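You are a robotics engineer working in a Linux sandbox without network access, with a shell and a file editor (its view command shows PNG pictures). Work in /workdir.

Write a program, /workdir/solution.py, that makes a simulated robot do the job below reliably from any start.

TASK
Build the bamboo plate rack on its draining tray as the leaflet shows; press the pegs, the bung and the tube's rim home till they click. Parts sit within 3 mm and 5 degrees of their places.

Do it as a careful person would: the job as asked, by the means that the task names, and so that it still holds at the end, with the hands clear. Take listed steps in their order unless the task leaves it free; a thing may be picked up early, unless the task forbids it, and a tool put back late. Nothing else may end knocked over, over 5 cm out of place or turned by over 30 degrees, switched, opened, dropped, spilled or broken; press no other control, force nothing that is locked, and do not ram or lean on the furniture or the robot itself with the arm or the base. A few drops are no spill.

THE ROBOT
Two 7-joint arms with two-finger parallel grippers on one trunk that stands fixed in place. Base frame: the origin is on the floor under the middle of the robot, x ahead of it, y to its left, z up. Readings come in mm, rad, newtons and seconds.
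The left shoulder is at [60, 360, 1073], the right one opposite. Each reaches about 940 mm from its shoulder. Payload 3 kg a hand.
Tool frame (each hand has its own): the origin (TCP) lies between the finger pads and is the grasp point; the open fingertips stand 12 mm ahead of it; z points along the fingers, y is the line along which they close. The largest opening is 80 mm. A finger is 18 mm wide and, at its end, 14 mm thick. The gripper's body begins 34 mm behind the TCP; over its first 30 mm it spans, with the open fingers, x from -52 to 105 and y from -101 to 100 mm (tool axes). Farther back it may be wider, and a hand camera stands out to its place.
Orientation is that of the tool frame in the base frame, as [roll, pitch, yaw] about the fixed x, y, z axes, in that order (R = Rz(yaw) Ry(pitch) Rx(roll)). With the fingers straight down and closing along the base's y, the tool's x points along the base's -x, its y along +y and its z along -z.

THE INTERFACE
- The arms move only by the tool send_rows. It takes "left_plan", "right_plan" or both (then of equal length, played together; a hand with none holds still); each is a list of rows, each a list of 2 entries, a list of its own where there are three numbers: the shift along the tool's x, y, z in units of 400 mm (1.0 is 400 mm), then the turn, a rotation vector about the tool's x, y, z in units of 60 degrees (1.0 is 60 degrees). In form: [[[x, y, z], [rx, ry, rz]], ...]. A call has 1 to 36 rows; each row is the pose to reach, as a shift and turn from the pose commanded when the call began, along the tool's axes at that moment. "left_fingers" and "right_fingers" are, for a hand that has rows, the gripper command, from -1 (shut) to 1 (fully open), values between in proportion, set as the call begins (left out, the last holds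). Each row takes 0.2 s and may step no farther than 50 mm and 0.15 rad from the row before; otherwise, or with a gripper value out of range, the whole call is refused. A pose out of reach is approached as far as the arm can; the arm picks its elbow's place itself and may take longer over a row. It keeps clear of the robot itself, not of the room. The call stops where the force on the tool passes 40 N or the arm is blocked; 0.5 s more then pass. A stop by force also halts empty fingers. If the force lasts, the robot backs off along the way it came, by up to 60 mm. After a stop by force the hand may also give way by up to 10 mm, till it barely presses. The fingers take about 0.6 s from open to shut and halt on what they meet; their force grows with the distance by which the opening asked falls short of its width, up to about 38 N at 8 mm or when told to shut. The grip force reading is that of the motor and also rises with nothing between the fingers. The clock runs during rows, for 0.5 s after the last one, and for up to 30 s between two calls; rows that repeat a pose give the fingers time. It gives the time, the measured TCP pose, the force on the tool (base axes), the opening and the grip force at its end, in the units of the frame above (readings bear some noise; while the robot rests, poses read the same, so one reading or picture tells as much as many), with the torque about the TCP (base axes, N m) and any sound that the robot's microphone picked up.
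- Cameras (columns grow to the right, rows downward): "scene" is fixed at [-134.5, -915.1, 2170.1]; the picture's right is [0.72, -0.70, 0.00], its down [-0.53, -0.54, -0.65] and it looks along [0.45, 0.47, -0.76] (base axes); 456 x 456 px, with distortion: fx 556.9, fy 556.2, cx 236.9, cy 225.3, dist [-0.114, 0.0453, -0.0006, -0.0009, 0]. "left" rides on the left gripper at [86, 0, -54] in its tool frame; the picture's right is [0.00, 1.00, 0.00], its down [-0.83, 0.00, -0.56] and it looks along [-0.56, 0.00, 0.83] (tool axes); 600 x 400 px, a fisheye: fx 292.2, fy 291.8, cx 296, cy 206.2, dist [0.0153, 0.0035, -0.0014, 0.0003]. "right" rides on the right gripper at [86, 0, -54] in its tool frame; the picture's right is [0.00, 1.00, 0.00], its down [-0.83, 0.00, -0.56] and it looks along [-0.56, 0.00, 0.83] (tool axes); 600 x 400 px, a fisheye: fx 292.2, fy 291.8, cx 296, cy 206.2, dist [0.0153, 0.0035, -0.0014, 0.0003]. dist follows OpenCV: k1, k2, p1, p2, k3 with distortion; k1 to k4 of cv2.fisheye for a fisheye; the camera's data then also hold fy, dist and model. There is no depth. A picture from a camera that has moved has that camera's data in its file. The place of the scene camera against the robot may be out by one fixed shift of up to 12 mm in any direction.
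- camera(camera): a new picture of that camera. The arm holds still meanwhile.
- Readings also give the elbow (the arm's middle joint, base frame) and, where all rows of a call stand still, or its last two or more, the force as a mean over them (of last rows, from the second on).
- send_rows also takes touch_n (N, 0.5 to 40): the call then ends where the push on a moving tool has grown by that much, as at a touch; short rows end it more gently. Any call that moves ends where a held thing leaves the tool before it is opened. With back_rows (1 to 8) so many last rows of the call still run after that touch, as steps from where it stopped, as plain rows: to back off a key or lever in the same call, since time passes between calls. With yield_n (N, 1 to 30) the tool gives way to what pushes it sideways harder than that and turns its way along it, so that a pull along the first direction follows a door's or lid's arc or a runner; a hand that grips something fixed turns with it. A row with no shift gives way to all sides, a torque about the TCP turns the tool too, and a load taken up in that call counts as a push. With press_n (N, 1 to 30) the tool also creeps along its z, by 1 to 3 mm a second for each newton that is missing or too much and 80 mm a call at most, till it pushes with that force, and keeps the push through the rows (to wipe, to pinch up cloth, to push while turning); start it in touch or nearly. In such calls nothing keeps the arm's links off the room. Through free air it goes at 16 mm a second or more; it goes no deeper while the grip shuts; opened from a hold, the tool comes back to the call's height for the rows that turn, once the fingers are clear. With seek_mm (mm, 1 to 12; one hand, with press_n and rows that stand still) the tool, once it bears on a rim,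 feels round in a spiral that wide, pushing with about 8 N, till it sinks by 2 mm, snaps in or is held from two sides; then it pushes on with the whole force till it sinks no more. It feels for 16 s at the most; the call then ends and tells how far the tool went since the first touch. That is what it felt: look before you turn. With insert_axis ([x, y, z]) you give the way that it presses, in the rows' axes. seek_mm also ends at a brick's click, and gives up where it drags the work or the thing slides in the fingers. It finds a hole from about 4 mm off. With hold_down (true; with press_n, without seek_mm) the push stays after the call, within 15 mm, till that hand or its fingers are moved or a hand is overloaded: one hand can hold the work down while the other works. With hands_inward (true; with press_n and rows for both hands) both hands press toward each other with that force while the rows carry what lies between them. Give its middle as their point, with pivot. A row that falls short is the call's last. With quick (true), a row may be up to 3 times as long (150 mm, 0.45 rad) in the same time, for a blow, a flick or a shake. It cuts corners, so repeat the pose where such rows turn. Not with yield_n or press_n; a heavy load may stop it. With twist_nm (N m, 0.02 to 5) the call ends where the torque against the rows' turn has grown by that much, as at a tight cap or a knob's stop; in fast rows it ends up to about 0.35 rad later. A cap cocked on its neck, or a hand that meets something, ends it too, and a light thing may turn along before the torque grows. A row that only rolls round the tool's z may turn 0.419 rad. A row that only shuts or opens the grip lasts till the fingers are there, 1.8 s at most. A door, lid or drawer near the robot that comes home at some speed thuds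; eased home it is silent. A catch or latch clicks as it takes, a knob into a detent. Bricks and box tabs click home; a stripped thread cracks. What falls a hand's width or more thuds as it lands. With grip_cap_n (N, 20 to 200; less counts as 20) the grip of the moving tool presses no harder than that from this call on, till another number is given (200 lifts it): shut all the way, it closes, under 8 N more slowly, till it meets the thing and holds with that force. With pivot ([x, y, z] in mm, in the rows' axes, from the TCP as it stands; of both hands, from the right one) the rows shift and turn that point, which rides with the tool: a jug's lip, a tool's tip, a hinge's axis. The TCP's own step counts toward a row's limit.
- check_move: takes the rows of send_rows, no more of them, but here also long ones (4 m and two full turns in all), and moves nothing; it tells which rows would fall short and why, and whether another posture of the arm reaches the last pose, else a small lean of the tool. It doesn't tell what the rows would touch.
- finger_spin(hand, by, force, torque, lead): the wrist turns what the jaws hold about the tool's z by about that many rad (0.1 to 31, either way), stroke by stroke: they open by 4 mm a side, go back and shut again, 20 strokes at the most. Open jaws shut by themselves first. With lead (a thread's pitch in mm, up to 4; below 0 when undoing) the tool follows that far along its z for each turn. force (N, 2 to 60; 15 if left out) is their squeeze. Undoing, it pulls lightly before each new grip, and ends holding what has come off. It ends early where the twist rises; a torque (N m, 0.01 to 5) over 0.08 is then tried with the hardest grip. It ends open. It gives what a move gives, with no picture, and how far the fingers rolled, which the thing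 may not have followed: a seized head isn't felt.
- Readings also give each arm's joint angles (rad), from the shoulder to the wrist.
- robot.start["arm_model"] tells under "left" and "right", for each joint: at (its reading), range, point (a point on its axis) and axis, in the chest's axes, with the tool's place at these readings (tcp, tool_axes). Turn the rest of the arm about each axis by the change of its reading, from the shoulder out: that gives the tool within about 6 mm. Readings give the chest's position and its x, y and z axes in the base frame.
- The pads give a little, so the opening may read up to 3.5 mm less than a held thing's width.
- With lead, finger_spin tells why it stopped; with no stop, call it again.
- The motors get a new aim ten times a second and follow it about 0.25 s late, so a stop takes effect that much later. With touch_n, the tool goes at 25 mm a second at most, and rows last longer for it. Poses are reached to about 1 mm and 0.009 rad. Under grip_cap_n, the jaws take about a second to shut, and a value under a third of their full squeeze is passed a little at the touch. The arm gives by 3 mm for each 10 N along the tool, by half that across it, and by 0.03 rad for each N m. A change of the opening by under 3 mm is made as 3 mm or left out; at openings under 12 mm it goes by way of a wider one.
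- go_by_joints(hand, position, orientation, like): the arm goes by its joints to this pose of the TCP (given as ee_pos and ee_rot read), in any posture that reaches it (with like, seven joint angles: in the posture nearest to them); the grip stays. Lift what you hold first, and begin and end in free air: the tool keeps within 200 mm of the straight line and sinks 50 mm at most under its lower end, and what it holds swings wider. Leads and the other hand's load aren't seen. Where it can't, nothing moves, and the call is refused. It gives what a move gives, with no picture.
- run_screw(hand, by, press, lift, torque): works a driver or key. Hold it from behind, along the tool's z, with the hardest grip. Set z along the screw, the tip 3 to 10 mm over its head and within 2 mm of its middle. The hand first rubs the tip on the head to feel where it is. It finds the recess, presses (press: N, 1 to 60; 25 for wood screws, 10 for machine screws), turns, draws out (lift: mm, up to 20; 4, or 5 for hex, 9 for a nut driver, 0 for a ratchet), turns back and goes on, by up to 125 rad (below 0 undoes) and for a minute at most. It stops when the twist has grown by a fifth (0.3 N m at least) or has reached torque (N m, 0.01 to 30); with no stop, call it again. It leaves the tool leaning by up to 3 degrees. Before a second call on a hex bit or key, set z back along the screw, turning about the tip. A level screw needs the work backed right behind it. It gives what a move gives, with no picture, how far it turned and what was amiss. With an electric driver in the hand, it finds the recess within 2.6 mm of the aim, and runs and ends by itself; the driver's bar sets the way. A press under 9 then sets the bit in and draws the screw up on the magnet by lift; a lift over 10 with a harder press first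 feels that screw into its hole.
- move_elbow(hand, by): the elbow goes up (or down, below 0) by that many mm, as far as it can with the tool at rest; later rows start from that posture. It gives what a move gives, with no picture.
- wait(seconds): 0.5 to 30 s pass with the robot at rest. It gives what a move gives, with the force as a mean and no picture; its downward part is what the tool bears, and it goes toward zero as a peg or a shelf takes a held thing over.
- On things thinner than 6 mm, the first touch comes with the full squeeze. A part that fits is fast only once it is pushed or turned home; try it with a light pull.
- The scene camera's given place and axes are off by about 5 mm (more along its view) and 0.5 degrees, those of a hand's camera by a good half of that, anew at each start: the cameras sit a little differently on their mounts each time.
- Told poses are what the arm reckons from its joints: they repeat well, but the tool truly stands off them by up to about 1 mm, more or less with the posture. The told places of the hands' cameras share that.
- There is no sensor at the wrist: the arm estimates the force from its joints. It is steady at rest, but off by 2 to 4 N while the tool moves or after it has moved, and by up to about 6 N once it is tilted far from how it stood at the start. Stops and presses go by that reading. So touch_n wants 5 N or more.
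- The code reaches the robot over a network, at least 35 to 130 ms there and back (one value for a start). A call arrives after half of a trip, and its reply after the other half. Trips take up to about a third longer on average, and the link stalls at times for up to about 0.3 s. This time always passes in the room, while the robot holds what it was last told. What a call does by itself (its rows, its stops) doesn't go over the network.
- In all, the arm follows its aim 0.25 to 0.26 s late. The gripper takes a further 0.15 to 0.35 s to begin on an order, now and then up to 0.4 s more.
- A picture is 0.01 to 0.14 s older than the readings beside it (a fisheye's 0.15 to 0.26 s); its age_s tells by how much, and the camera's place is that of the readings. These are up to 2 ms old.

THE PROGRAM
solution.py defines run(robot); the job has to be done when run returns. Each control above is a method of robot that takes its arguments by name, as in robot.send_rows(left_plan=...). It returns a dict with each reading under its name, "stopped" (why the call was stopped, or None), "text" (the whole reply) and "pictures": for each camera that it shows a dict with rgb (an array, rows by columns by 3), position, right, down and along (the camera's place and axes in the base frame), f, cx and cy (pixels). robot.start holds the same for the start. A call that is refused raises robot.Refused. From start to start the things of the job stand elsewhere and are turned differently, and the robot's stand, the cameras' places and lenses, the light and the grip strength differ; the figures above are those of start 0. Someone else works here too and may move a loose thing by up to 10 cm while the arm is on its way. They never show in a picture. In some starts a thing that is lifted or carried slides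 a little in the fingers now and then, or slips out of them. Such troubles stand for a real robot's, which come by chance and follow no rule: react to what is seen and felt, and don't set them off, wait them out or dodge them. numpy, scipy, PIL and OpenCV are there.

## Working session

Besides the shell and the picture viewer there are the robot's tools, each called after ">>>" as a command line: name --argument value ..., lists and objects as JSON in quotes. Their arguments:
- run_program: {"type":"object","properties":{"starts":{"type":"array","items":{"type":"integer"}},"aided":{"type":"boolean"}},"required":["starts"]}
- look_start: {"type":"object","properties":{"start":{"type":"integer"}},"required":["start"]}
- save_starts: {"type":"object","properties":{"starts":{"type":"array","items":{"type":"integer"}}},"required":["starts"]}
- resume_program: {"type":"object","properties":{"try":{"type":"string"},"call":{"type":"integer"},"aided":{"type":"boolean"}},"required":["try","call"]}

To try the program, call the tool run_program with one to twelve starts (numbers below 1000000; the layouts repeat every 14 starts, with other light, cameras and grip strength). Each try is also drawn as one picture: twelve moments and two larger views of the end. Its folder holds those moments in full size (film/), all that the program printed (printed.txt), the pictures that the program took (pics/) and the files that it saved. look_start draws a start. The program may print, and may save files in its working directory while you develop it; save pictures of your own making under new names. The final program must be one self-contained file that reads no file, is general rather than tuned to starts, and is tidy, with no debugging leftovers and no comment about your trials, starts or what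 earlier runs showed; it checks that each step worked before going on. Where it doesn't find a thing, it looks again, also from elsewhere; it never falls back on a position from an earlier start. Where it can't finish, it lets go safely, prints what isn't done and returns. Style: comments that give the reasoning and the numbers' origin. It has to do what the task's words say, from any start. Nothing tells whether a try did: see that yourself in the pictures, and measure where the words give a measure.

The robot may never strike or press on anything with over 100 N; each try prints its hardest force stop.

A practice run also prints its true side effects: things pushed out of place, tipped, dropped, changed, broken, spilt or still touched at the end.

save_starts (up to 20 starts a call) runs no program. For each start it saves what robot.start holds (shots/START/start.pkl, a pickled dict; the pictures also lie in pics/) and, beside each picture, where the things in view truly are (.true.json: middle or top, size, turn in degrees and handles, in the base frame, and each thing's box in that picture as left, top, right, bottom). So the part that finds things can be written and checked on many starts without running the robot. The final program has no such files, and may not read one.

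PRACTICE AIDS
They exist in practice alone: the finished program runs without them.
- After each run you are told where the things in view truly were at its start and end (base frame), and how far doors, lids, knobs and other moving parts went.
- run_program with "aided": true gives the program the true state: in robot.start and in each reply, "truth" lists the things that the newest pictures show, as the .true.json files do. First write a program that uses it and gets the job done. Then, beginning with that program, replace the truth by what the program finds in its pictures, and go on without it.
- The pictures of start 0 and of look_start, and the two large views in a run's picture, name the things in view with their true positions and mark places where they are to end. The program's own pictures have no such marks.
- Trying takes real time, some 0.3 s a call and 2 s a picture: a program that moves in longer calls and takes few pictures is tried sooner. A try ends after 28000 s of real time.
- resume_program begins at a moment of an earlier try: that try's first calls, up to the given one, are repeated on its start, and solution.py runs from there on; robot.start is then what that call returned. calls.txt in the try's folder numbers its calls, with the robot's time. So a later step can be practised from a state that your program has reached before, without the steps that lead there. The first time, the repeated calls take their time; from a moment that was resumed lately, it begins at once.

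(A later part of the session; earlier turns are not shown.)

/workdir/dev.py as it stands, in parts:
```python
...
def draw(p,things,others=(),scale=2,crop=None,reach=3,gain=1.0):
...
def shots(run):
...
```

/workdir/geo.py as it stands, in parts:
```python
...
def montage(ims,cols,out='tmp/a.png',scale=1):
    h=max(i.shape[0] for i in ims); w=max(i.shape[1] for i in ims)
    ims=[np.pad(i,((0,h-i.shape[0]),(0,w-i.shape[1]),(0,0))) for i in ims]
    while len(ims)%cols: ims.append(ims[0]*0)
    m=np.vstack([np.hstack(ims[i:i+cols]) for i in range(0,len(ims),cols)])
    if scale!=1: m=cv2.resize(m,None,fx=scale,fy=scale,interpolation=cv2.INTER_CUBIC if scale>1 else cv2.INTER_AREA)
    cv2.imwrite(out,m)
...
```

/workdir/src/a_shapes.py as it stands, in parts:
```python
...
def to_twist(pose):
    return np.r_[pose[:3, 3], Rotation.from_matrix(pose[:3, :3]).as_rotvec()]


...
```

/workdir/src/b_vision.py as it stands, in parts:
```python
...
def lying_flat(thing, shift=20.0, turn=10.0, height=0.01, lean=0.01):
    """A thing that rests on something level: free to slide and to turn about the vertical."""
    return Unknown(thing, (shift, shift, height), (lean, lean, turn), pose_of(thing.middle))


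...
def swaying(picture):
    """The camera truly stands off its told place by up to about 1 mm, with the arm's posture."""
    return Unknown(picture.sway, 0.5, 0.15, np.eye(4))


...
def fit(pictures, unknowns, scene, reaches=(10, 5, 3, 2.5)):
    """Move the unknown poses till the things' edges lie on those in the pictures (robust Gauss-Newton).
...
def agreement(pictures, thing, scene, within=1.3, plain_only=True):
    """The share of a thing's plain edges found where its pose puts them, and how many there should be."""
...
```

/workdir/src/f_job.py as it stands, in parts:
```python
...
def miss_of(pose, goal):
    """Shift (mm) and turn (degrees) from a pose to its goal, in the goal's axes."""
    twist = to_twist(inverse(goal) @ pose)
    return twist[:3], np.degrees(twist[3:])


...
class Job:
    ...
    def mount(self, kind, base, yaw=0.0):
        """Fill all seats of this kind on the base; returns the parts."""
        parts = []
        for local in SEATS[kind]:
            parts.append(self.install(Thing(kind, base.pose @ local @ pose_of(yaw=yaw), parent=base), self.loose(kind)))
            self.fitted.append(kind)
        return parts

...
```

>>> run_program --starts '[50,51,52,55,56,57,58,59,60,61]'

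```text
start 50: the program ran to its end; ended at 1017 s after 439 calls; force stops 0; side effects: none; picture: runs/040_start50/film.png
truly, at the start (base frame, mm): draining tray middle [758.0, 36.0, 751.0], turned -91.0 degrees; rack foot middle [849.0, 274.0, 752.0], turned -6.0 degrees; rack rail middle [786.0, 376.0, 751.0], turned 1.0 degrees; rack foot middle [650.0, 332.0, 752.0], turned -4.0 degrees; rack rail middle [703.0, 469.0, 751.0], turned 17.0 degrees; drain sieve middle [699.0, -350.0, 744.0], turned -119.0 degrees; chopstick tube middle [819.0, -418.0, 792.0], turned 54.0 degrees; rack peg middle [672.0, -173.0, 784.0], turned -90.0 degrees; rack peg middle [716.0, -173.0, 784.0], turned -90.0 degrees; rack peg middle [760.0, -173.0, 784.0], turned -90.0 degrees; rack peg middle [804.0, -173.0, 784.0], turned -90.0 degrees; rack peg middle [848.0, -173.0, 784.0], turned -90.0 degrees; rack peg middle [672.0, -217.0, 784.0], turned -90.0 degrees; rack peg middle [716.0, -217.0, 784.0], turned -90.0 degrees; rack peg middle [760.0, -217.0, 784.0], turned -90.0 degrees; rack peg middle [804.0, -217.0, 784.0], turned -90.0 degrees
truly, at the end (base frame, mm): draining tray middle [758.0, 35.0, 751.0], turned -92.0 degrees; rack foot middle [756.0, -24.0, 756.0], turned -2.0 degrees; rack rail middle [797.0, 71.0, 765.0], turned -92.0 degrees; rack foot middle [762.0, 168.0, 756.0], turned -2.0 degrees; rack rail middle [721.0, 73.0, 765.0], turned -92.0 degrees; chopstick tube middle [788.0, -89.0, 805.0], turned 53.0 degrees; rack peg middle [799.0, 143.0, 804.0], turned -76.0 degrees; rack peg middle [798.0, 107.0, 804.0], turned -1.0 degrees; rack peg middle [797.0, 71.0, 804.0], turned -2.0 degrees; rack peg middle [796.0, 35.0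, 804.0], turned -47.0 degrees; rack peg middle [795.0, -1.0, 804.0], turned -47.0 degrees; rack peg middle [724.0, 145.0, 804.0], turned -61.0 degrees; rack peg middle [722.0, 109.0, 804.0], turned -2.0 degrees; rack peg middle [721.0, 73.0, 804.0], turned -77.0 degrees; rack peg middle [720.0, 37.0, 804.0], turned -77.0 degrees; rack peg middle [719.0, 1.0, 804.0], turned -106.0 degrees
The rack is built.

start 51: the program ran to its end; ended at 916 s after 395 calls; force stops 0; side effects: none; picture: runs/040_start51/film.png
truly, at the start (base frame, mm): draining tray middle [744.0, -44.0, 751.0], turned 99.0 degrees; rack foot middle [699.0, 420.0, 752.0], turned 114.0 degrees; rack rail middle [678.0, 245.0, 751.0], turned 0.0 degrees; rack foot middle [829.0, 173.0, 752.0], turned 2.0 degrees; rack rail middle [762.0, 289.0, 751.0], turned 3.0 degrees; drain sieve middle [570.0, -227.0, 744.0], turned -149.0 degrees; chopstick tube middle [929.0, -390.0, 792.0], turned -138.0 degrees; rack peg middle [631.0, -323.0, 784.0], turned -97.0 degrees; rack peg middle [675.0, -328.0, 784.0], turned -97.0 degrees; rack peg middle [718.0, -334.0, 784.0], turned -97.0 degrees; rack peg middle [762.0, -340.0, 784.0], turned -97.0 degrees; rack peg middle [806.0, -345.0, 784.0], turned -97.0 degrees; rack peg middle [625.0, -366.0, 784.0], turned -97.0 degrees; rack peg middle [669.0, -372.0, 784.0], turned -97.0 degrees; rack peg middle [713.0, -378.0, 784.0], turned -97.0 degrees; rack peg middle [756.0, -383.0, 784.0], turned -97.0 degrees
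truly, at the end (base frame, mm): draining tray middle [744.0, -44.0, 751.0], turned 99.0 degrees; rack foot middle [735.0, 13.0, 756.0], turned -171.0 degrees; rack rail middle [712.0, -87.0, 765.0], turned -81.0 degrees; rack foot middle [765.0, -176.0, 756.0], turned 9.0 degrees; rack rail middle [787.0, -76.0, 765.0], turned -81.0 degrees; drain sieve middle [692.0, 73.0, 748.0], turned -154.0 degrees; chopstick tube middle [692.0, 71.0, 805.0], turned -145.0 degrees; rack peg middle [776.0, -5.0, 804.0], turned -96.0 degrees; rack peg middle [782.0, -40.0, 804.0], turned -96.0 degrees; rack peg middle [787.0, -76.0, 804.0], turned -96.0 degrees; rack peg middle [793.0, -111.0, 804.0], turned -96.0 degrees; rack peg middle [798.0, -147.0, 804.0], turned -96.0 degrees; rack peg middle [701.0, -16.0, 804.0], turned -96.0 degrees; rack peg middle [706.0, -52.0, 804.0], turned -96.0 degrees; rack peg middle [712.0, -87.0, 804.0], turned -96.0 degrees; rack peg middle [718.0, -123.0, 804.0], turned -96.0 degrees
The rack is built.

start 52: the program ran to its end; ended at 1120 s after 489 calls; force stops 0; side effects: none; picture: runs/040_start52/film.png
truly, at the start (base frame, mm): draining tray middle [788.0, 2.0, 751.0], turned -78.0 degrees; rack foot middle [774.0, 240.0, 752.0], turned 3.0 degrees; rack rail middle [690.0, 491.0, 751.0], turned -17.0 degrees; rack foot middle [615.0, 227.0, 752.0], turned -80.0 degrees; rack rail middle [820.0, 343.0, 751.0], turned 170.0 degrees; drain sieve middle [603.0, -461.0, 744.0], turned 57.0 degrees; chopstick tube middle [844.0, -416.0, 792.0], turned -60.0 degrees; rack peg middle [636.0, -227.0, 784.0], turned -92.0 degrees; rack peg middle [680.0, -228.0, 784.0], turned -92.0 degrees; rack peg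 middle [724.0, -230.0, 784.0], turned -92.0 degrees; rack peg middle [768.0, -231.0, 784.0], turned -92.0 degrees; rack peg middle [812.0, -232.0, 784.0], turned -92.0 degrees; rack peg middle [635.0, -271.0, 784.0], turned -92.0 degrees; rack peg middle [679.0, -272.0, 784.0], turned -92.0 degrees; rack peg middle [723.0, -274.0, 784.0], turned -92.0 degrees; rack peg middle [767.0, -275.0, 784.0], turned -92.0 degrees
truly, at the end (base frame, mm): draining tray middle [758.0, 2.0, 751.0], turned -78.0 degrees; rack foot middle [729.0, 133.0, 756.0], turned 12.0 degrees; rack rail middle [787.0, 47.0, 765.0], turned -78.0 degrees; rack foot middle [770.0, -55.0, 756.0], turned -168.0 degrees; rack rail middle [712.0, 30.0, 765.0], turned 102.0 degrees; chopstick tube middle [817.0, -110.0, 805.0], turned -62.0 degrees; rack peg middle [771.0, 117.0, 804.0], turned -63.0 degrees; rack peg middle [779.0, 82.0, 804.0], turned 12.0 degrees; rack peg middle [787.0, 47.0, 804.0], turned -3.0 degrees; rack peg middle [794.0, 12.0, 804.0], turned -3.0 degrees; rack peg middle [802.0, -24.0, 804.0], turned -78.0 degrees; rack peg middle [728.0, -40.0, 804.0], turned -93.0 degrees; rack peg middle [720.0, -5.0, 804.0], turned -93.0 degrees; rack peg middle [712.0, 30.0, 804.0], turned -93.0 degrees; rack peg middle [705.0, 66.0, 804.0], turned -93.0 degrees; rack peg middle [697.0, 101.0, 804.0], turned -93.0 degrees
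The rack is built.

start 55: the program ran to its end; ended at 965 s after 424 calls; force stops 0; side effects: none; picture: runs/040_start55/film.png
truly, at the start (base frame, mm): draining tray middle [747.0, -4.0, 751.0], turned -88.0 degrees; rack foot middle [750.0, 208.0, 752.0], turned 10.0 degrees; rack rail middle [821.0, 347.0, 751.0], turned -5.0 degrees; rack foot middle [875.0, 280.0, 752.0], turned 7.0 degrees; rack rail middle [674.0, 502.0, 751.0], turned 146.0 degrees; drain sieve middle [586.0, -444.0, 744.0], turned -50.0 degrees; chopstick tube middle [769.0, -429.0, 792.0], turned -165.0 degrees; rack peg middle [685.0, -287.0, 784.0], turned -76.0 degrees; rack peg middle [728.0, -276.0, 784.0], turned -76.0 degrees; rack peg middle [771.0, -266.0, 784.0], turned -76.0 degrees; rack peg middle [813.0, -255.0, 784.0], turned -76.0 degrees; rack peg middle [856.0, -245.0, 784.0], turned -76.0 degrees; rack peg middle [696.0, -330.0, 784.0], turned -76.0 degrees; rack peg middle [738.0, -319.0, 784.0], turned -76.0 degrees; rack peg middle [781.0, -309.0, 784.0], turned -76.0 degrees; rack peg middle [824.0, -298.0, 784.0], turned -76.0 degrees
truly, at the end (base frame, mm): draining tray middle [749.0, -7.0, 751.0], turned -87.0 degrees; rack foot middle [744.0, 127.0, 756.0], turned 3.0 degrees; rack rail middle [710.0, 29.0, 765.0], turned -87.0 degrees; rack foot middle [752.0, -65.0, 756.0], turned 3.0 degrees; rack rail middle [786.0, 32.0, 765.0], turned 93.0 degrees; drain sieve middle [789.0, -127.0, 748.0], turned -150.0 degrees; chopstick tube middle [789.0, -128.0, 805.0], turned -164.0 degrees; rack peg middle [789.0, -40.0, 804.0], turned -28.0 degrees; rack peg middle [788.0, -4.0, 804.0], turned -28.0 degrees; rack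 peg middle [786.0, 32.0, 804.0], turned -43.0 degrees; rack peg middle [785.0, 68.0, 804.0], turned -42.0 degrees; rack peg middle [783.0, 104.0, 804.0], turned -43.0 degrees; rack peg middle [707.0, 101.0, 804.0], turned -73.0 degrees; rack peg middle [709.0, 65.0, 804.0], turned -72.0 degrees; rack peg middle [710.0, 29.0, 804.0], turned -72.0 degrees; rack peg middle [712.0, -7.0, 804.0], turned -72.0 degrees
The rack is built.

start 56: the program ran to its end; ended at 951 s after 407 calls; force stops 0; side effects: none; picture: runs/040_start56/film.png
truly, at the start (base frame, mm): draining tray middle [781.0, -101.0, 751.0], turned -109.0 degrees; rack foot middle [652.0, 159.0, 752.0], turned -179.0 degrees; rack rail middle [743.0, 415.0, 751.0], turned 12.0 degrees; rack foot middle [771.0, 211.0, 752.0], turned 169.0 degrees; rack rail middle [684.0, 320.0, 751.0], turned -165.0 degrees; drain sieve middle [923.0, -425.0, 744.0], turned 175.0 degrees; chopstick tube middle [851.0, -526.0, 792.0], turned 49.0 degrees; rack peg middle [651.0, -349.0, 784.0], turned -82.0 degrees; rack peg middle [694.0, -343.0, 784.0], turned -82.0 degrees; rack peg middle [738.0, -336.0, 784.0], turned -82.0 degrees; rack peg middle [781.0, -330.0, 784.0], turned -82.0 degrees; rack peg middle [825.0, -323.0, 784.0], turned -82.0 degrees; rack peg middle [657.0, -393.0, 784.0], turned -82.0 degrees; rack peg middle [701.0, -386.0, 784.0], turned -82.0 degrees; rack peg middle [744.0, -380.0, 784.0], turned -82.0 degrees; rack peg middle [788.0, -373.0, 784.0], turned -82.0 degrees
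truly, at the end (base frame, mm): draining tray middle [779.0, -102.0, 751.0], turned -108.0 degrees; rack foot middle [821.0, 25.0, 756.0], turned 162.0 degrees; rack rail middle [754.0, -55.0, 765.0], turned -108.0 degrees; rack foot middle [760.0, -158.0, 756.0], turned 162.0 degrees; rack rail middle [827.0, -78.0, 765.0], turned -108.0 degrees; drain sieve middle [773.0, -229.0, 748.0], turned -39.0 degrees; chopstick tube middle [773.0, -229.0, 805.0], turned 44.0 degrees; rack peg middle [849.0, -10.0, 804.0], turned -3.0 degrees; rack peg middle [838.0, -44.0, 804.0], turned -49.0 degrees; rack peg middle [827.0, -78.0, 804.0], turned -64.0 degrees; rack peg middle [743.0, -89.0, 804.0], turned -79.0 degrees; rack peg middle [731.0, -123.0, 804.0], turned -79.0 degrees; rack peg middle [776.0, 14.0, 804.0], turned -79.0 degrees; rack peg middle [766.0, -20.0, 804.0], turned -78.0 degrees; rack peg middle [754.0, -54.0, 804.0], turned -77.0 degrees; rack peg middle [815.0, -112.0, 804.0], turned -78.0 degrees
The rack is built.

start 57: the program ran to its end; ended at 937 s after 407 calls; force stops 0; side effects: none; picture: runs/040_start57/film.png
truly, at the start (base frame, mm): draining tray middle [749.0, -100.0, 751.0], turned -88.0 degrees; rack foot middle [597.0, 28.0, 752.0], turned -105.0 degrees; rack rail middle [793.0, 184.0, 751.0], turned -8.0 degrees; rack foot middle [735.0, 126.0, 752.0], turned 2.0 degrees; rack rail middle [888.0, 377.0, 751.0], turned -147.0 degrees; drain sieve middle [562.0, -290.0, 744.0], turned -8.0 degrees; chopstick tube middle [705.0, -525.0, 792.0], turned -17.0 degrees; rack peg middle [684.0, -311.0, 784.0], turned -95.0 degrees; rack peg middle [728.0, -315.0, 784.0], turned -95.0 degrees;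 rack peg middle [772.0, -318.0, 784.0], turned -95.0 degrees; rack peg middle [816.0, -322.0, 784.0], turned -95.0 degrees; rack peg middle [860.0, -326.0, 784.0], turned -95.0 degrees; rack peg middle [681.0, -355.0, 784.0], turned -95.0 degrees; rack peg middle [725.0, -359.0, 784.0], turned -95.0 degrees; rack peg middle [769.0, -362.0, 784.0], turned -95.0 degrees; rack peg middle [812.0, -366.0, 784.0], turned -95.0 degrees
truly, at the end (base frame, mm): draining tray middle [747.0, -101.0, 751.0], turned -88.0 degrees; rack foot middle [749.0, -158.0, 756.0], turned -178.0 degrees; rack rail middle [784.0, -60.0, 765.0], turned -88.0 degrees; rack foot middle [742.0, 34.0, 756.0], turned 2.0 degrees; rack rail middle [707.0, -64.0, 765.0], turned 92.0 degrees; drain sieve middle [786.0, -221.0, 748.0], turned -1.0 degrees; chopstick tube middle [785.0, -221.0, 805.0], turned -23.0 degrees; rack peg middle [781.0, 12.0, 804.0], turned -58.0 degrees; rack peg middle [782.0, -24.0, 804.0], turned -103.0 degrees; rack peg middle [708.0, -63.0, 805.0], turned -88.0 degrees; rack peg middle [706.0, -27.0, 804.0], turned -103.0 degrees; rack peg middle [787.0, -132.0, 804.0], turned 62.0 degrees; rack peg middle [710.0, -135.0, 804.0], turned -87.0 degrees; rack peg middle [709.0, -98.0, 804.0], turned -88.0 degrees; rack peg middle [784.0, -60.0, 804.0], turned -103.0 degrees; rack peg middle [785.0, -96.0, 804.0], turned -103.0 degrees
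The rack is built.

start 58: the program ran to its end; ended at 948 s after 426 calls; force stops 0; side effects: none; picture: runs/040_start58/film.png
truly, at the start (base frame, mm): draining tray middle [762.0, -68.0, 751.0], turned -91.0 degrees; rack foot middle [601.0, 42.0, 752.0], turned -105.0 degrees; rack rail middle [754.0, 314.0, 751.0], turned 0.0 degrees; rack foot middle [833.0, 207.0, 752.0], turned 55.0 degrees; rack rail middle [731.0, 464.0, 751.0], turned -19.0 degrees; drain sieve middle [580.0, -150.0, 744.0], turned 30.0 degrees; chopstick tube middle [629.0, -369.0, 792.0], turned -37.0 degrees; rack peg middle [740.0, -285.0, 784.0], turned -91.0 degrees; rack peg middle [784.0, -285.0, 784.0], turned -91.0 degrees; rack peg middle [828.0, -286.0, 784.0], turned -91.0 degrees; rack peg middle [872.0, -287.0, 784.0], turned -91.0 degrees; rack peg middle [916.0, -287.0, 784.0], turned -91.0 degrees; rack peg middle [739.0, -328.0, 784.0], turned -91.0 degrees; rack peg middle [783.0, -329.0, 784.0], turned -91.0 degrees; rack peg middle [827.0, -330.0, 784.0], turned -91.0 degrees; rack peg middle [871.0, -331.0, 784.0], turned -91.0 degrees
truly, at the end (base frame, mm): draining tray middle [763.0, -69.0, 751.0], turned -91.0 degrees; rack foot middle [764.0, 65.0, 756.0], turned 179.0 degrees; rack rail middle [724.0, -31.0, 765.0], turned -91.0 degrees; rack foot middle [761.0, -127.0, 756.0], turned -1.0 degrees; rack rail middle [801.0, -32.0, 765.0], turned -91.0 degrees; drain sieve middle [794.0, -191.0, 748.0], turned 28.0 degrees; chopstick tube middle [793.0, -191.0, 805.0], turned -41.0 degrees; rack peg middle [802.0, 40.0, 804.0], turned -1.0 degrees; rack peg middle [801.0, 4.0, 804.0], turned -31.0 degrees; rack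 peg middle [801.0, -32.0, 804.0], turned -46.0 degrees; rack peg middle [800.0, -68.0, 804.0], turned -121.0 degrees; rack peg middle [800.0, -104.0, 804.0], turned 43.0 degrees; rack peg middle [726.0, 41.0, 804.0], turned -91.0 degrees; rack peg middle [725.0, 5.0, 804.0], turned -76.0 degrees; rack peg middle [724.0, -31.0, 804.0], turned -76.0 degrees; rack peg middle [723.0, -67.0, 804.0], turned 44.0 degrees
The rack is built.

start 59: the program ran to its end; ended at 1269 s after 560 calls; force stops 0; side effects: none; picture: runs/040_start59/film.png
truly, at the start (base frame, mm): draining tray middle [761.0, -61.0, 751.0], turned -87.0 degrees; rack foot middle [853.0, 146.0, 752.0], turned -173.0 degrees; rack rail middle [821.0, 428.0, 751.0], turned 162.0 degrees; rack foot middle [707.0, 293.0, 752.0], turned 1.0 degrees; rack rail middle [921.0, 244.0, 751.0], turned 11.0 degrees; drain sieve middle [638.0, -488.0, 744.0], turned 161.0 degrees; chopstick tube middle [882.0, -451.0, 792.0], turned -58.0 degrees; rack peg middle [649.0, -273.0, 784.0], turned -106.0 degrees; rack peg middle [691.0, -286.0, 784.0], turned -106.0 degrees; rack peg middle [734.0, -298.0, 784.0], turned -106.0 degrees; rack peg middle [776.0, -311.0, 784.0], turned -106.0 degrees; rack peg middle [818.0, -323.0, 784.0], turned -106.0 degrees; rack peg middle [637.0, -316.0, 784.0], turned -106.0 degrees; rack peg middle [679.0, -328.0, 784.0], turned -106.0 degrees; rack peg middle [721.0, -341.0, 784.0], turned -106.0 degrees; rack peg middle [763.0, -353.0, 784.0], turned -106.0 degrees
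truly, at the end (base frame, mm): draining tray middle [762.0, -60.0, 751.0], turned -87.0 degrees; rack foot middle [765.0, -118.0, 756.0], turned -177.0 degrees; rack rail middle [798.0, -21.0, 765.0], turned 93.0 degrees; rack foot middle [756.0, 73.0, 756.0], turned 3.0 degrees; rack rail middle [722.0, -24.0, 765.0], turned -87.0 degrees; drain sieve middle [803.0, -180.0, 748.0], turned 161.0 degrees; chopstick tube middle [802.0, -180.0, 805.0], turned -57.0 degrees; rack peg middle [802.0, -93.0, 804.0], turned -43.0 degrees; rack peg middle [800.0, -57.0, 804.0], turned -103.0 degrees; rack peg middle [722.0, -24.0, 804.0], turned -102.0 degrees; rack peg middle [724.0, -60.0, 804.0], turned -103.0 degrees; rack peg middle [726.0, -96.0, 804.0], turned -103.0 degrees; rack peg middle [719.0, 48.0, 804.0], turned -102.0 degrees; rack peg middle [721.0, 12.0, 804.0], turned -102.0 degrees; rack peg middle [798.0, -21.0, 804.0], turned 168.0 degrees; rack peg middle [797.0, 15.0, 804.0], turned 153.0 degrees
The rack is built.

start 60: the program ran to its end; ended at 1100 s after 482 calls; force stops 0; side effects: none; picture: runs/040_start60/film.png
truly, at the start (base frame, mm): draining tray middle [763.0, -51.0, 751.0], turned -179.0 degrees; rack foot middle [832.0, 93.0, 752.0], turned -3.0 degrees; rack rail middle [760.0, 245.0, 751.0], turned 0.0 degrees; rack foot middle [609.0, 151.0, 752.0], turned 151.0 degrees; rack rail middle [711.0, 373.0, 751.0], turned 135.0 degrees; drain sieve middle [583.0, -537.0, 744.0], turned -25.0 degrees; chopstick tube middle [892.0, -231.0, 792.0], turned -20.0 degrees; rack peg middle [717.0, -385.0, 784.0], turned -68.0 degrees; rack peg middle [758.0, -368.0, 784.0], turned -68.0 degrees; rack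 peg middle [799.0, -352.0, 784.0], turned -68.0 degrees; rack peg middle [839.0, -335.0, 784.0], turned -68.0 degrees; rack peg middle [880.0, -318.0, 784.0], turned -68.0 degrees; rack peg middle [734.0, -426.0, 784.0], turned -68.0 degrees; rack peg middle [775.0, -409.0, 784.0], turned -68.0 degrees; rack peg middle [816.0, -392.0, 784.0], turned -68.0 degrees; rack peg middle [856.0, -376.0, 784.0], turned -68.0 degrees
truly, at the end (base frame, mm): draining tray middle [724.0, -65.0, 751.0], turned -179.0 degrees; rack foot middle [666.0, -65.0, 756.0], turned 91.0 degrees; rack rail middle [761.0, -25.0, 765.0], turned 1.0 degrees; rack foot middle [858.0, -62.0, 756.0], turned 91.0 degrees; rack rail middle [762.0, -102.0, 765.0], turned 1.0 degrees; chopstick tube middle [603.0, -101.0, 805.0], turned -146.0 degrees; rack peg middle [690.0, -103.0, 804.0], turned -73.0 degrees; rack peg middle [725.0, -26.0, 804.0], turned -74.0 degrees; rack peg middle [761.0, -25.0, 804.0], turned -74.0 degrees; rack peg middle [798.0, -101.0, 804.0], turned -104.0 degrees; rack peg middle [833.0, -24.0, 804.0], turned -105.0 degrees; rack peg middle [689.0, -27.0, 804.0], turned -59.0 degrees; rack peg middle [726.0, -103.0, 804.0], turned -74.0 degrees; rack peg middle [762.0, -102.0, 804.0], turned -74.0 degrees; rack peg middle [797.0, -25.0, 804.0], turned -45.0 degrees; rack peg middle [834.0, -101.0, 804.0], turned -59.0 degrees
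The rack is built.

start 61: the program ran to its end; ended at 943 s after 417 calls; force stops 0; side effects: none; picture: runs/040_start61/film.png
truly, at the start (base frame, mm): draining tray middle [701.0, 44.0, 751.0], turned -97.0 degrees; rack foot middle [713.0, 278.0, 752.0], turned 1.0 degrees; rack rail middle [898.0, 141.0, 751.0], turned 104.0 degrees; rack foot middle [829.0, 367.0, 752.0], turned 19.0 degrees; rack rail middle [671.0, 472.0, 751.0], turned 68.0 degrees; drain sieve middle [564.0, -224.0, 744.0], turned 99.0 degrees; chopstick tube middle [744.0, -371.0, 792.0], turned 99.0 degrees; rack peg middle [664.0, -192.0, 784.0], turned -96.0 degrees; rack peg middle [707.0, -196.0, 784.0], turned -96.0 degrees; rack peg middle [751.0, -201.0, 784.0], turned -96.0 degrees; rack peg middle [795.0, -205.0, 784.0], turned -96.0 degrees; rack peg middle [839.0, -210.0, 784.0], turned -96.0 degrees; rack peg middle [659.0, -236.0, 784.0], turned -96.0 degrees; rack peg middle [703.0, -240.0, 784.0], turned -96.0 degrees; rack peg middle [747.0, -245.0, 784.0], turned -96.0 degrees; rack peg middle [791.0, -249.0, 784.0], turned -96.0 degrees
truly, at the end (base frame, mm): draining tray middle [703.0, 42.0, 751.0], turned -97.0 degrees; rack foot middle [719.0, 175.0, 756.0], turned -7.0 degrees; rack rail middle [669.0, 84.0, 765.0], turned -97.0 degrees; rack foot middle [695.0, -16.0, 756.0], turned -7.0 degrees; rack rail middle [744.0, 75.0, 765.0], turned 83.0 degrees; chopstick tube middle [722.0, -83.0, 805.0], turned 105.0 degrees; rack peg middle [735.0, 3.0, 804.0], turned -67.0 degrees; rack peg middle [740.0, 39.0, 804.0], turned -97.0 degrees; rack peg middle [744.0, 75.0, 804.0], turned -52.0 degrees; rack peg middle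 [749.0, 111.0, 804.0], turned -52.0 degrees; rack peg middle [753.0, 146.0, 804.0], turned -67.0 degrees; rack peg middle [677.0, 156.0, 804.0], turned -97.0 degrees; rack peg middle [673.0, 120.0, 804.0], turned -112.0 degrees; rack peg middle [669.0, 85.0, 804.0], turned -82.0 degrees; rack peg middle [664.0, 49.0, 804.0], turned -82.0 degrees; rack peg middle [660.0, 13.0, 804.0], turned -97.0 degrees
The rack is built.
```

```bash
cd /workdir; ./st 040 | sed -E 's/ poke-?[01]\.[0-9]+//g; s/ \([0-9. ]+\)//g' | cut -c1-1100
```

```text
040_start50 buR 2.5 !24 | foL 3.6 3.2 4.3 4.5 4.7 0.2 | foL 6.9 2.5 7.0 2.3 poke6.32 ~6.42 poke6.52 <foot does not sit right> {[761.3 -29.36 757.91] [0.04 0.03 1. ] pic120} | foR 4.3 -1.0 | raL 0.2 | raL 0.7 | pe*2 | peR 12.1 11.8 5.3 !15 | pe*6 | peR 11.8 10.4 ~0.61 !15 | siR 0.8 | tuR 0.3 | riR 1.8 !24
040_start51 buR 2.8 !24 | foL 1.0 | foL 6.6 3.2 3.9 0.1 | raL -0.1 | raL -0.5 | pe*7 | peR 11.9 6.0 !24 | pe*2 | siR -1.2 | tuR 0.8 | riR 1.7 !24
040_start52 pull left [-32.   0.   0.] [-90.  -93.5  17. ] | buR 2.4 !24 | foL <tray is not where it was> down-0.71 {[759.74 0.89 751.25] [-0. -0. 1.] pic82} | foL <tray is not where it was> down-1.15 {[759.75 0.74 751.25] [-0. -0. 1.] pic104} | foR 0.3 | foL 0.8 | raL 0.7 | raL <rail is not where it was> {[798.8 420.36 751.01] [-0. 0. 1.] pic191} | raL 0.2 | pe*1 | peL 15.9 11.8 5.1 !15 | pe*3 | peR 12.1 -0.4 | pe*5 | siR 2.9 3.2 1.1 | tuR 0.4 | riR SLID-6.18 2.3 !24
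040_start55 buR 2.2 !24 | foL 6.0 0.4 | foL 0.6 | raL SLID-6.76 0.3 | raL 0.6 | peR 12.3 -0.2 | peL 12.1 10.4 ~-0.02 !15 | pe*5 | peR 12.2 6.7 !24 | pe*3 | siR <sieve slip> {[ 649.92 -330.59 744.5 ] [0. 0. 1.] pic367} | siR 0.1 | tuR 0.2 | riR 2.2 !24
040_start56 buR 1.7 !24 | foL 0.4 | foL 0.7 | raL>rest down-0.56 | raR 0.0 | raL 0.2 | pe*2 | peR 11.9 5.0 !24 | pe*1 | peR 11.7 10.9 ~5.10 !15 | pe*1 | peR 11.8 10.7 ~1.90 !15 | peR 11.6 10.4 ~0.20 !15 | peR 12.1 6.4 !24 | peR 12.1 11.2 4.5 !15 | siR -2.0 | tuR 0.7 | riR 1.7 !24
040_start57 buR 2.5 !24 | foL 0.4 | foR 0.2 | raL 0.4 | raL 0.3 | pe*4 | peR 12.1 11.1 6.5 !15 | peR 12.1 -0.1 | peR 12.0 11.1 ~4.69 !15 | pe*3 | peR 12.2 10.7 ~0.10 !15 | siR 0.1 | tuR 0.3 | riR 7.4 1.8 !24
040_start58 buR 3.2 !24 | foL 6.4 6.3 6.2 6.4 6.4 6.2 6.2 5.7 6.2 5.3 6.3 4.0 2.2 | foL 0.3 | raL 0.2 | raL 0.4 | pe*1 | peR 11.6 11.2 11.3 5.1 !15 | pe*1 | peR 12.0 11.0 ~1.99 !15 | peR 11.7 8.6 ~0.95 !15 | pe*5 | siR 0.6 | tuR 0.3 | riR 1.8 !24
040_start59 buR <bung is not where it was> {[ 646.76 -168.05 750. ] [-0. -0. 1.] pic42} | buR <bung slip> {[ 632.95 -162.32 745.97] [-0.82 -0.03 0.56] pic59} | buR>rest down0.38 {[708.58 206.33 750. ] [-0. -0. -1.] pic84} | buR>rest down-0.45 {[699.56 198.99 750.47] [-0.33 -0.94 -0. ] pic111} | buL>rest down-0.12 {[700.13 198.9 750. ] [-0. -0. 1.] pic134} | buR 2.9 !24 | foL 0.5 | foL 0.4 | raL 0.4 | raL 0.5 | peR 12.5 -0.2 | pe*8 | peR 17.3 12.4 5.3 !15 | peR 19.4 11.9 5.3 !15 | siR <sieve slip> {[ 643.01 -472.36 744.5 ] [0. 0. 1.] pic499} | siR 0.5 | tuR 0.5 | riR 7.1 1.9 !24
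040_start60 pull left [-45.4  -12.16   0.  ] [-40.   -93.5   19.35] | buR 7.5 2.8 !24 | foR 1.3 poke6.82 ~0.72 | foL -0.1 | raL 0.8 | raL 0.4 | peR 12.0 -0.3 | peR 18.1 12.6 5.2 !15 | pe*2 | peR 11.9 10.3 ~1.59 !15 | pe*1 | peR 11.7 -0.3 | peR 16.2 11.8 5.6 !15 | pe*1 | peR 11.8 11.2 5.3 !15 | pe*2 | siR 2.0 -0.1 | tuR <tube slip> {[ 841.61 -231.37 792.5 ] [ 0. -0. 1.] pic443} | tuR 8.3 0.4 | riR 1.8 !24
040_start61 buL 8.0 2.5 !24 | foL 0.3 | foL 1.7 | raL 0.5 | raL 0.2 | peL 11.7 -0.1 | peL 11.6 11.1 ~5.11 !15 | pe*3 | peR 12.0 10.7 ~4.70 !15 | pe*5 | siR -0.1 | tuR 0.5 | riR>rest down0.55 | riR 6.9 1.9 !24
```

```bash
cd /workdir && ./lg 040_start52 200 | grep -n -B9 -A1 "tray is not where" | cut -c1-190; ./lg 040_start50 200 | grep -n -B32 "does not sit" | grep -v '#' | cut -c1-190
```

```text
41-pressed bung 24 1.29 1
42-plan foot left 0.36 [3.22 -0. 0. ] [12.01 -0. 6. ] [0. 0. 20.] [727.39 132.52 755.5 ] [0. -0. 1.] True
43- fits foot ((0.91 126.09))
44-refit foot True ([0.64 -0.21 -0. ] [-0. 0. -0.06]) pic63
45-gripped 19.20 ([-0.28 -0.48 -0.4 ] [0.21 -0.11 0.09])
46- view (0.26 0.61) 13.85 101.25
47- view (0.25 0.29) 26.48 69.32
48- fits tray ((0.48 220.94) (0.48 219.93))
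49-refit tray False ([0. 0. 0.] [0. 0. 0.]) pic68
50:TROUBLE the tray is not where it was
51- fits foot ((0.95 78.32))
--
60-found tray ((tray True)) [759.74 0.89 751.25] [-0. -0. 1.] pic82
61-plan foot left 0.39 [-90. -0. 0.] [-167.72 -0. -6. ] [0. 0. 20.] [731.25 131.83 755.5 ] [0. -0. 1.] True
62- fits foot ((0.74 126.26) (0.74 126.26))
63-refit foot True ([0.37 0.2 -0. ] [-0. 0. -0.25]) pic85
64-gripped 19.20 ([-0.43 0.3 -0.5 ] [0.21 -0.06 0.26])
65- view (0.26 0.25) 26.44 64.64
66- view (0.27 0.44) 15.80 96.83
67- fits tray ((0.47 215.64) (0.47 216.32))
68-refit tray False ([0. 0. 0.] [0. 0. 0.]) pic90
69:TROUBLE the tray is not where it was
70- fits foot ((0.96 77.49))
65-pressed foot 8 0.90 0
66-plan foot left 0.24 [-5.94 -0. 0. ] [-1.24 0. -0. ] [-62. 0. 20.] [757.37 -24.11 755.5 ] [-0. -0. 1.] True
67- fits foot ((0.94 100.08))
68-refit foot True ([-0.89 -0.61 -0. ] [0. 0. 0.02]) pic82
69-gripped 19.20 ([0.22 -0.03 0.6 ] [-0.02 -0.4 -0.15])
70- view (0.76 0.23) 24.41 76.12
71- view (0.76 0.21) 10.50 46.32
72- fits tray ((0.95 154.89))
73-refit tray True ([0.64 0.91 -0. ] [-0. 0. -0.01]) pic88
74- fits foot ((0.91 24.58))
75-held foot 0.91 ([0.33 -1.03 -0.52] [-0.08 0.25 0.12]) pic88
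76-sight foot ([0.2 -0.03 0.01] [-0.04 -0.03 0.1 ]) ([0.11 -0.08 -0. ] [0. 0. 0.02]) (0.91 25.47) (0.94 153.33) pic88
78-tap foot 6.91 [0. 0.] [-0.07 -1.15]
80-tap foot 2.47 [-0.55 0.51] [0.72 0.79]
82-tap foot 6.95 [0.09 -1.06] [0.43 -1.31]
84-tap foot 2.27 [0.79 1.03] [1.22 1.11]
85- fits tray ((0.95 165.54))
86-refit tray True ([-0.84 -0.29 -0. ] [-0. -0. -0.03]) pic100
87-placed foot 0.72 ([0.35 0.51 0.2 ] [-0.03 0.03 0.06]) 0.83 pic100
89-pressed foot 8 1.80 0
91-pressed foot 8 6.32 0
93-sought foot 6.42
95-pressed foot 8 6.52 0
96:TROUBLE the foot does not sit right
```

```bash
cd /workdir && ./py - <<'EOF'
from dev import *
ps={p.number:p for p in shots('040_start52')}; ims=[]
for n in (68,90):
    p=ps[n]; ims.append(draw(p,[t for t in p.scene if t.kind!='leaflet'],scale=1.5,gain=1.0,reach=3.5))
ps={p.number:p for p in shots('040_start50')}
for n in (88,100):
    p=ps[n]; ims.append(draw(p,[t for t in p.scene if t.kind!='leaflet'],scale=1.5,gain=1.0))
montage(ims,2)
EOF
```

```text
(no output)
```

View /workdir/tmp/a.png

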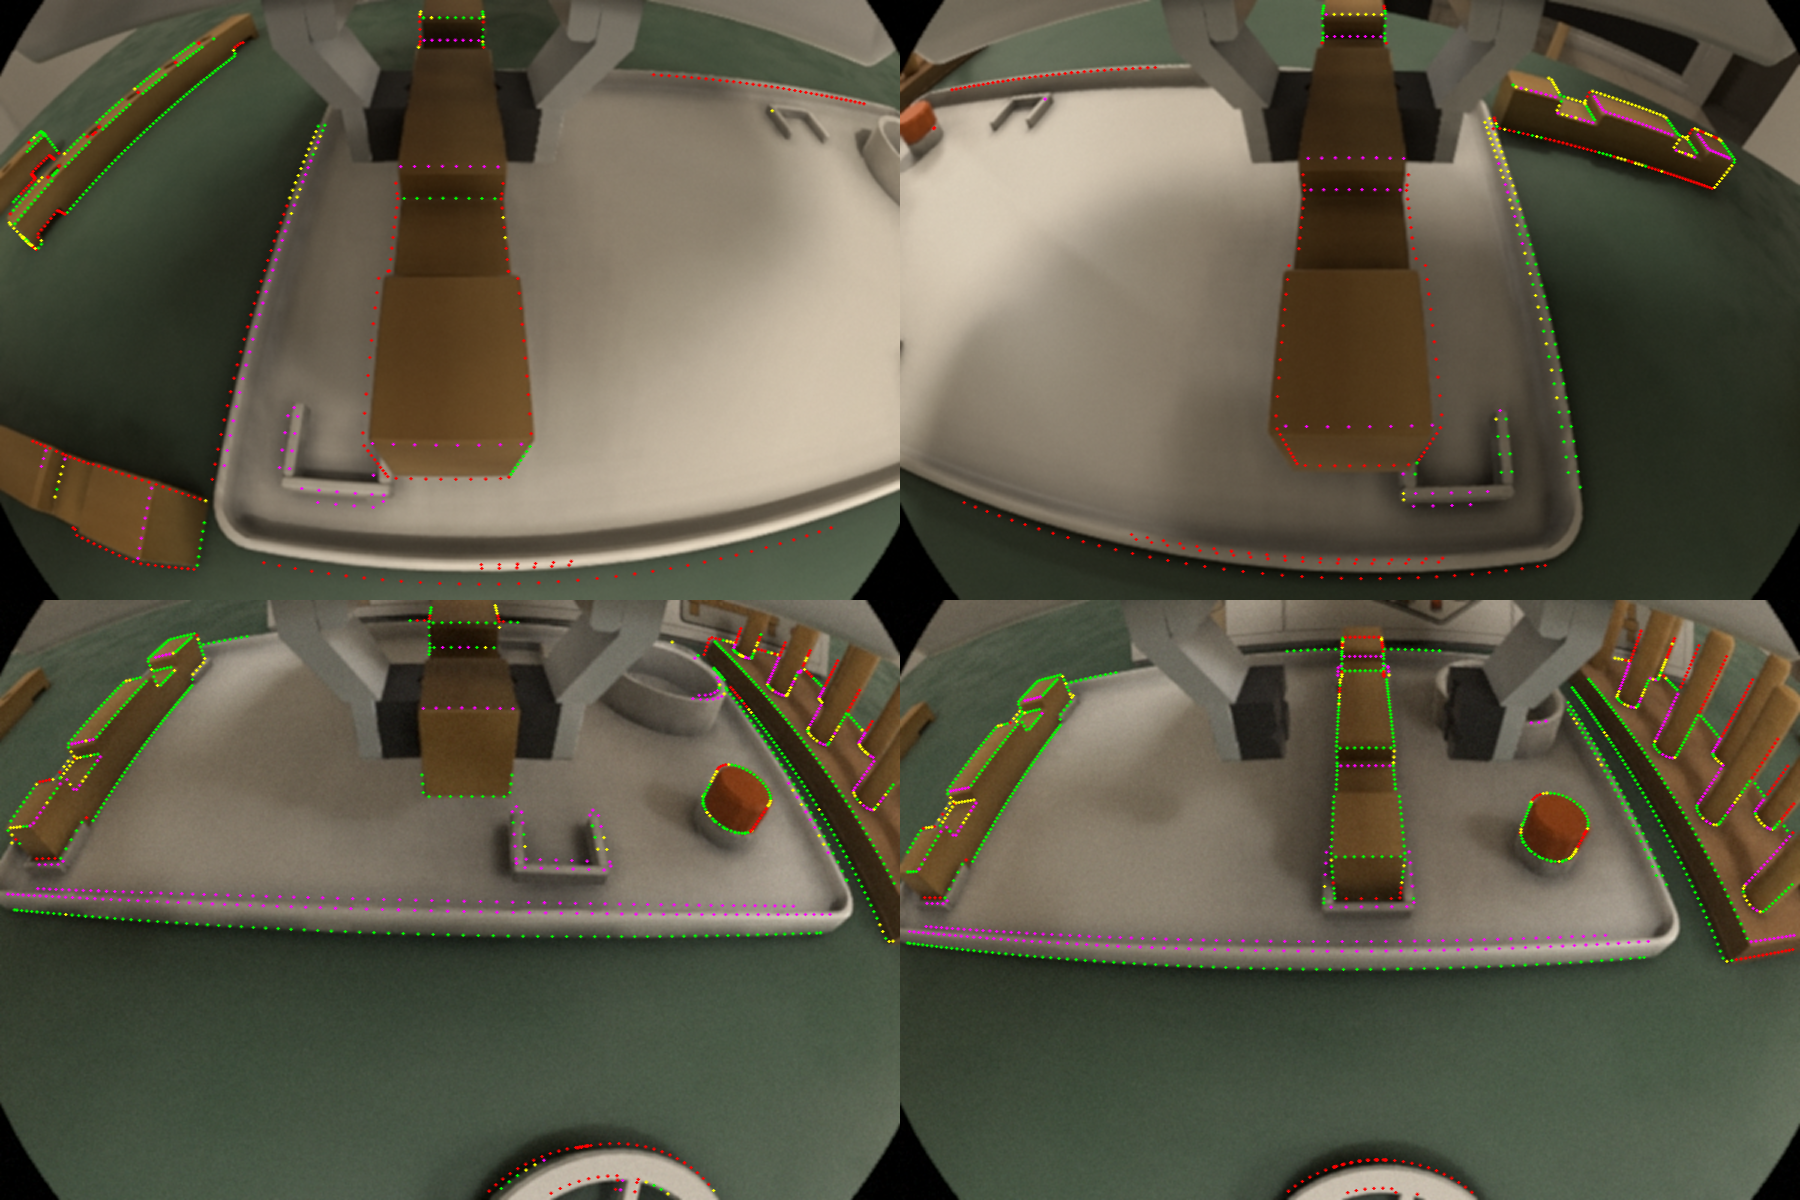

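```bash
cd /workdir && ./py - <<'EOF'
from dev import *
ps={p.number:p for p in shots('040_start52')}; ims=[]
print(to_twist(ps[68].mount.local)*[1,1,1,57.3,57.3,57.3])
for n in (68,90):
    p=ps[n]; tray=p.scene[0]; before=tray.pose
    for sway in (0,1):
        tray.pose=before
        u=[lying_flat(tray,1.5,0.7)]+[swaying(p)]*sway
        fit([p],u,p.scene,(9,5,3))
        print(n,sway,agreement([p],tray,p.scene,within=2.0),miss_of(tray.pose,before),to_twist(p.sway.local)*[1,1,1,57.3,57.3,57.3])
        ims.append(draw(p,[tray],p.scene,scale=1.5,gain=1.0,reach=3.5))
montage(ims,2)
EOF
./lg 040_start52 200 | grep "refit tray" | head -30 | cut -c1-100;  ./lg 040_start52 200 | grep "fits tray" | head -20 | cut -c1-100 | tr '\n' ' '
```

```text
[-0.16 -2.34 -1.62 -0.03 -0.21 -0.04]
68 0 (np.float64(0.4762793072241116), np.float64(220.94424003938389)) (array([0.98, 3.35, 0.  ]), array([ 0. , -0. ,  0.3])) [0. 0. 0. 0. 0. 0.]
68 1 (np.float64(0.47613462897781916), np.float64(225.2487118393703)) (array([ 0.95,  2.75, -0.  ]), array([ 0.  , -0.  ,  0.21])) [ 0.1  -0.29 -0.11  0.09  0.01  0.07]
90 0 (np.float64(0.47332130155741603), np.float64(215.64133358631955)) (array([-0.41, -2.04,  0.  ]), array([-0. , -0. , -0.3])) [0. 0. 0. 0. 0. 0.]
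90 1 (np.float64(0.5385612441531702), np.float64(190.65480666798697)) (array([-0.23, -1.62,  0.  ]), array([-0.  , -0.  , -0.24])) [ 0.06 -0.28  0.09  0.09 -0.02 -0.08]
refit tray True ([1.84 0.86 0. ] [0. 0. -0.1]) pic33
refit tray True ([-0.25 0.99 0. ] [0. 0. -0.17]) pic40
refit tray True ([-2.08 -2.13 0. ] [0. -0. 0.13]) pic50
refit tray False ([0. 0. 0.] [0. 0. 0.]) pic68
refit tray False ([0. 0. 0.] [0. 0. 0.]) pic90
refit tray True ([-1.86 -2.62 0. ] [0. 0. 0.04]) pic115
refit tray True ([-0.16 -0.47 0. ] [-0. 0. -0.06]) pic121
refit tray True ([2.29 2.72 -0. ] [-0. -0. -0.01]) pic140
refit tray True ([0.31 0. 0. ] [-0. 0. 0.09]) pic146
refit tray True ([0.55 0.1 0. ] [-0. 0. -0.01]) pic163
refit tray True ([-0.54 0.41 0. ] [-0. -0. -0.23]) pic169
refit tray True ([0.39 0.31 0. ] [-0. 0. 0.08]) pic200
refit tray True ([0.13 0.2 -0. ] [-0. -0. -0.1]) pic206
refit tray True ([-0.3 0.13 0. ] [-0. -0. 0.08]) pic224
refit tray True ([0. -0.09 0. ] [-0. -0. 0.15]) pic242
refit tray True ([0.21 0.05 0. ] [-0. 0. -0.09]) pic250
refit tray True ([-1.3 -2.48 0. ] [0. -0. 0.04]) pic271
refit tray True ([0.36 -0.13 0. ] [0. 0. 0.01]) pic289
refit tray True ([0.9 -0.91 0. ] [0. 0. 0.02]) pic307
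refit tray True ([0.14 -0.5 -0. ] [0. 0. 0.12]) pic325
refit tray True ([1.49 2.92 0. ] [0. 0. 0.04]) pic339
refit tray True ([-0.58 0.25 0. ] [0. 0. 0.02]) pic344
refit tray True ([-1.3 -2.75 -0. ] [-0. -0. 0.01]) pic364
refit tray True ([0.16 -0.91 -0. ] [0. -0. 0.18]) pic382
refit tray True ([0.05 -0.34 -0. ] [0. -0. 0.06]) pic400
refit tray True ([-0.02 0.29 -0. ] [0. -0. 0.05]) pic418
refit tray True ([0.64 0.98 -0. ] [0. 0. -0.09]) pic437
refit tray True ([0.23 -0.04 0. ] [-0. -0. -0.15]) pic460
refit tray True ([0.05 -0.18 0. ] [-0. -0. 0.1]) pic468
refit tray True ([0.26 -0.03 0. ] [-0. -0. -0.16]) pic477
 fits tray ((1.00 136.89))  fits tray ((1.00 138.66))  fits tray ((0.93 144.64))  fits tray ((0.48 220.94) (0.48 219.93))  fits tray ((0.47 215.64) (0.47 216.32))  fits tray ((1.00 80.00))  fits tray ((0.98 83.00))  fits tray ((0.96 173.89))  fits tray ((0.98 175.68))  fits tray ((0.93 134.49))  fits tray ((0.93 160.64))  fits tray ((0.99 125.00))  fits tray ((0.94 135.16))  fits tray ((0.94 206.06))  fits tray ((0.99 135.00))  fits tray ((0.99 144.38))  fits tray ((0.97 156.32))  fits tray ((0.96 156.95))  fits tray ((0.96 182.08))  fits tray ((0.98 132.63)) 
```

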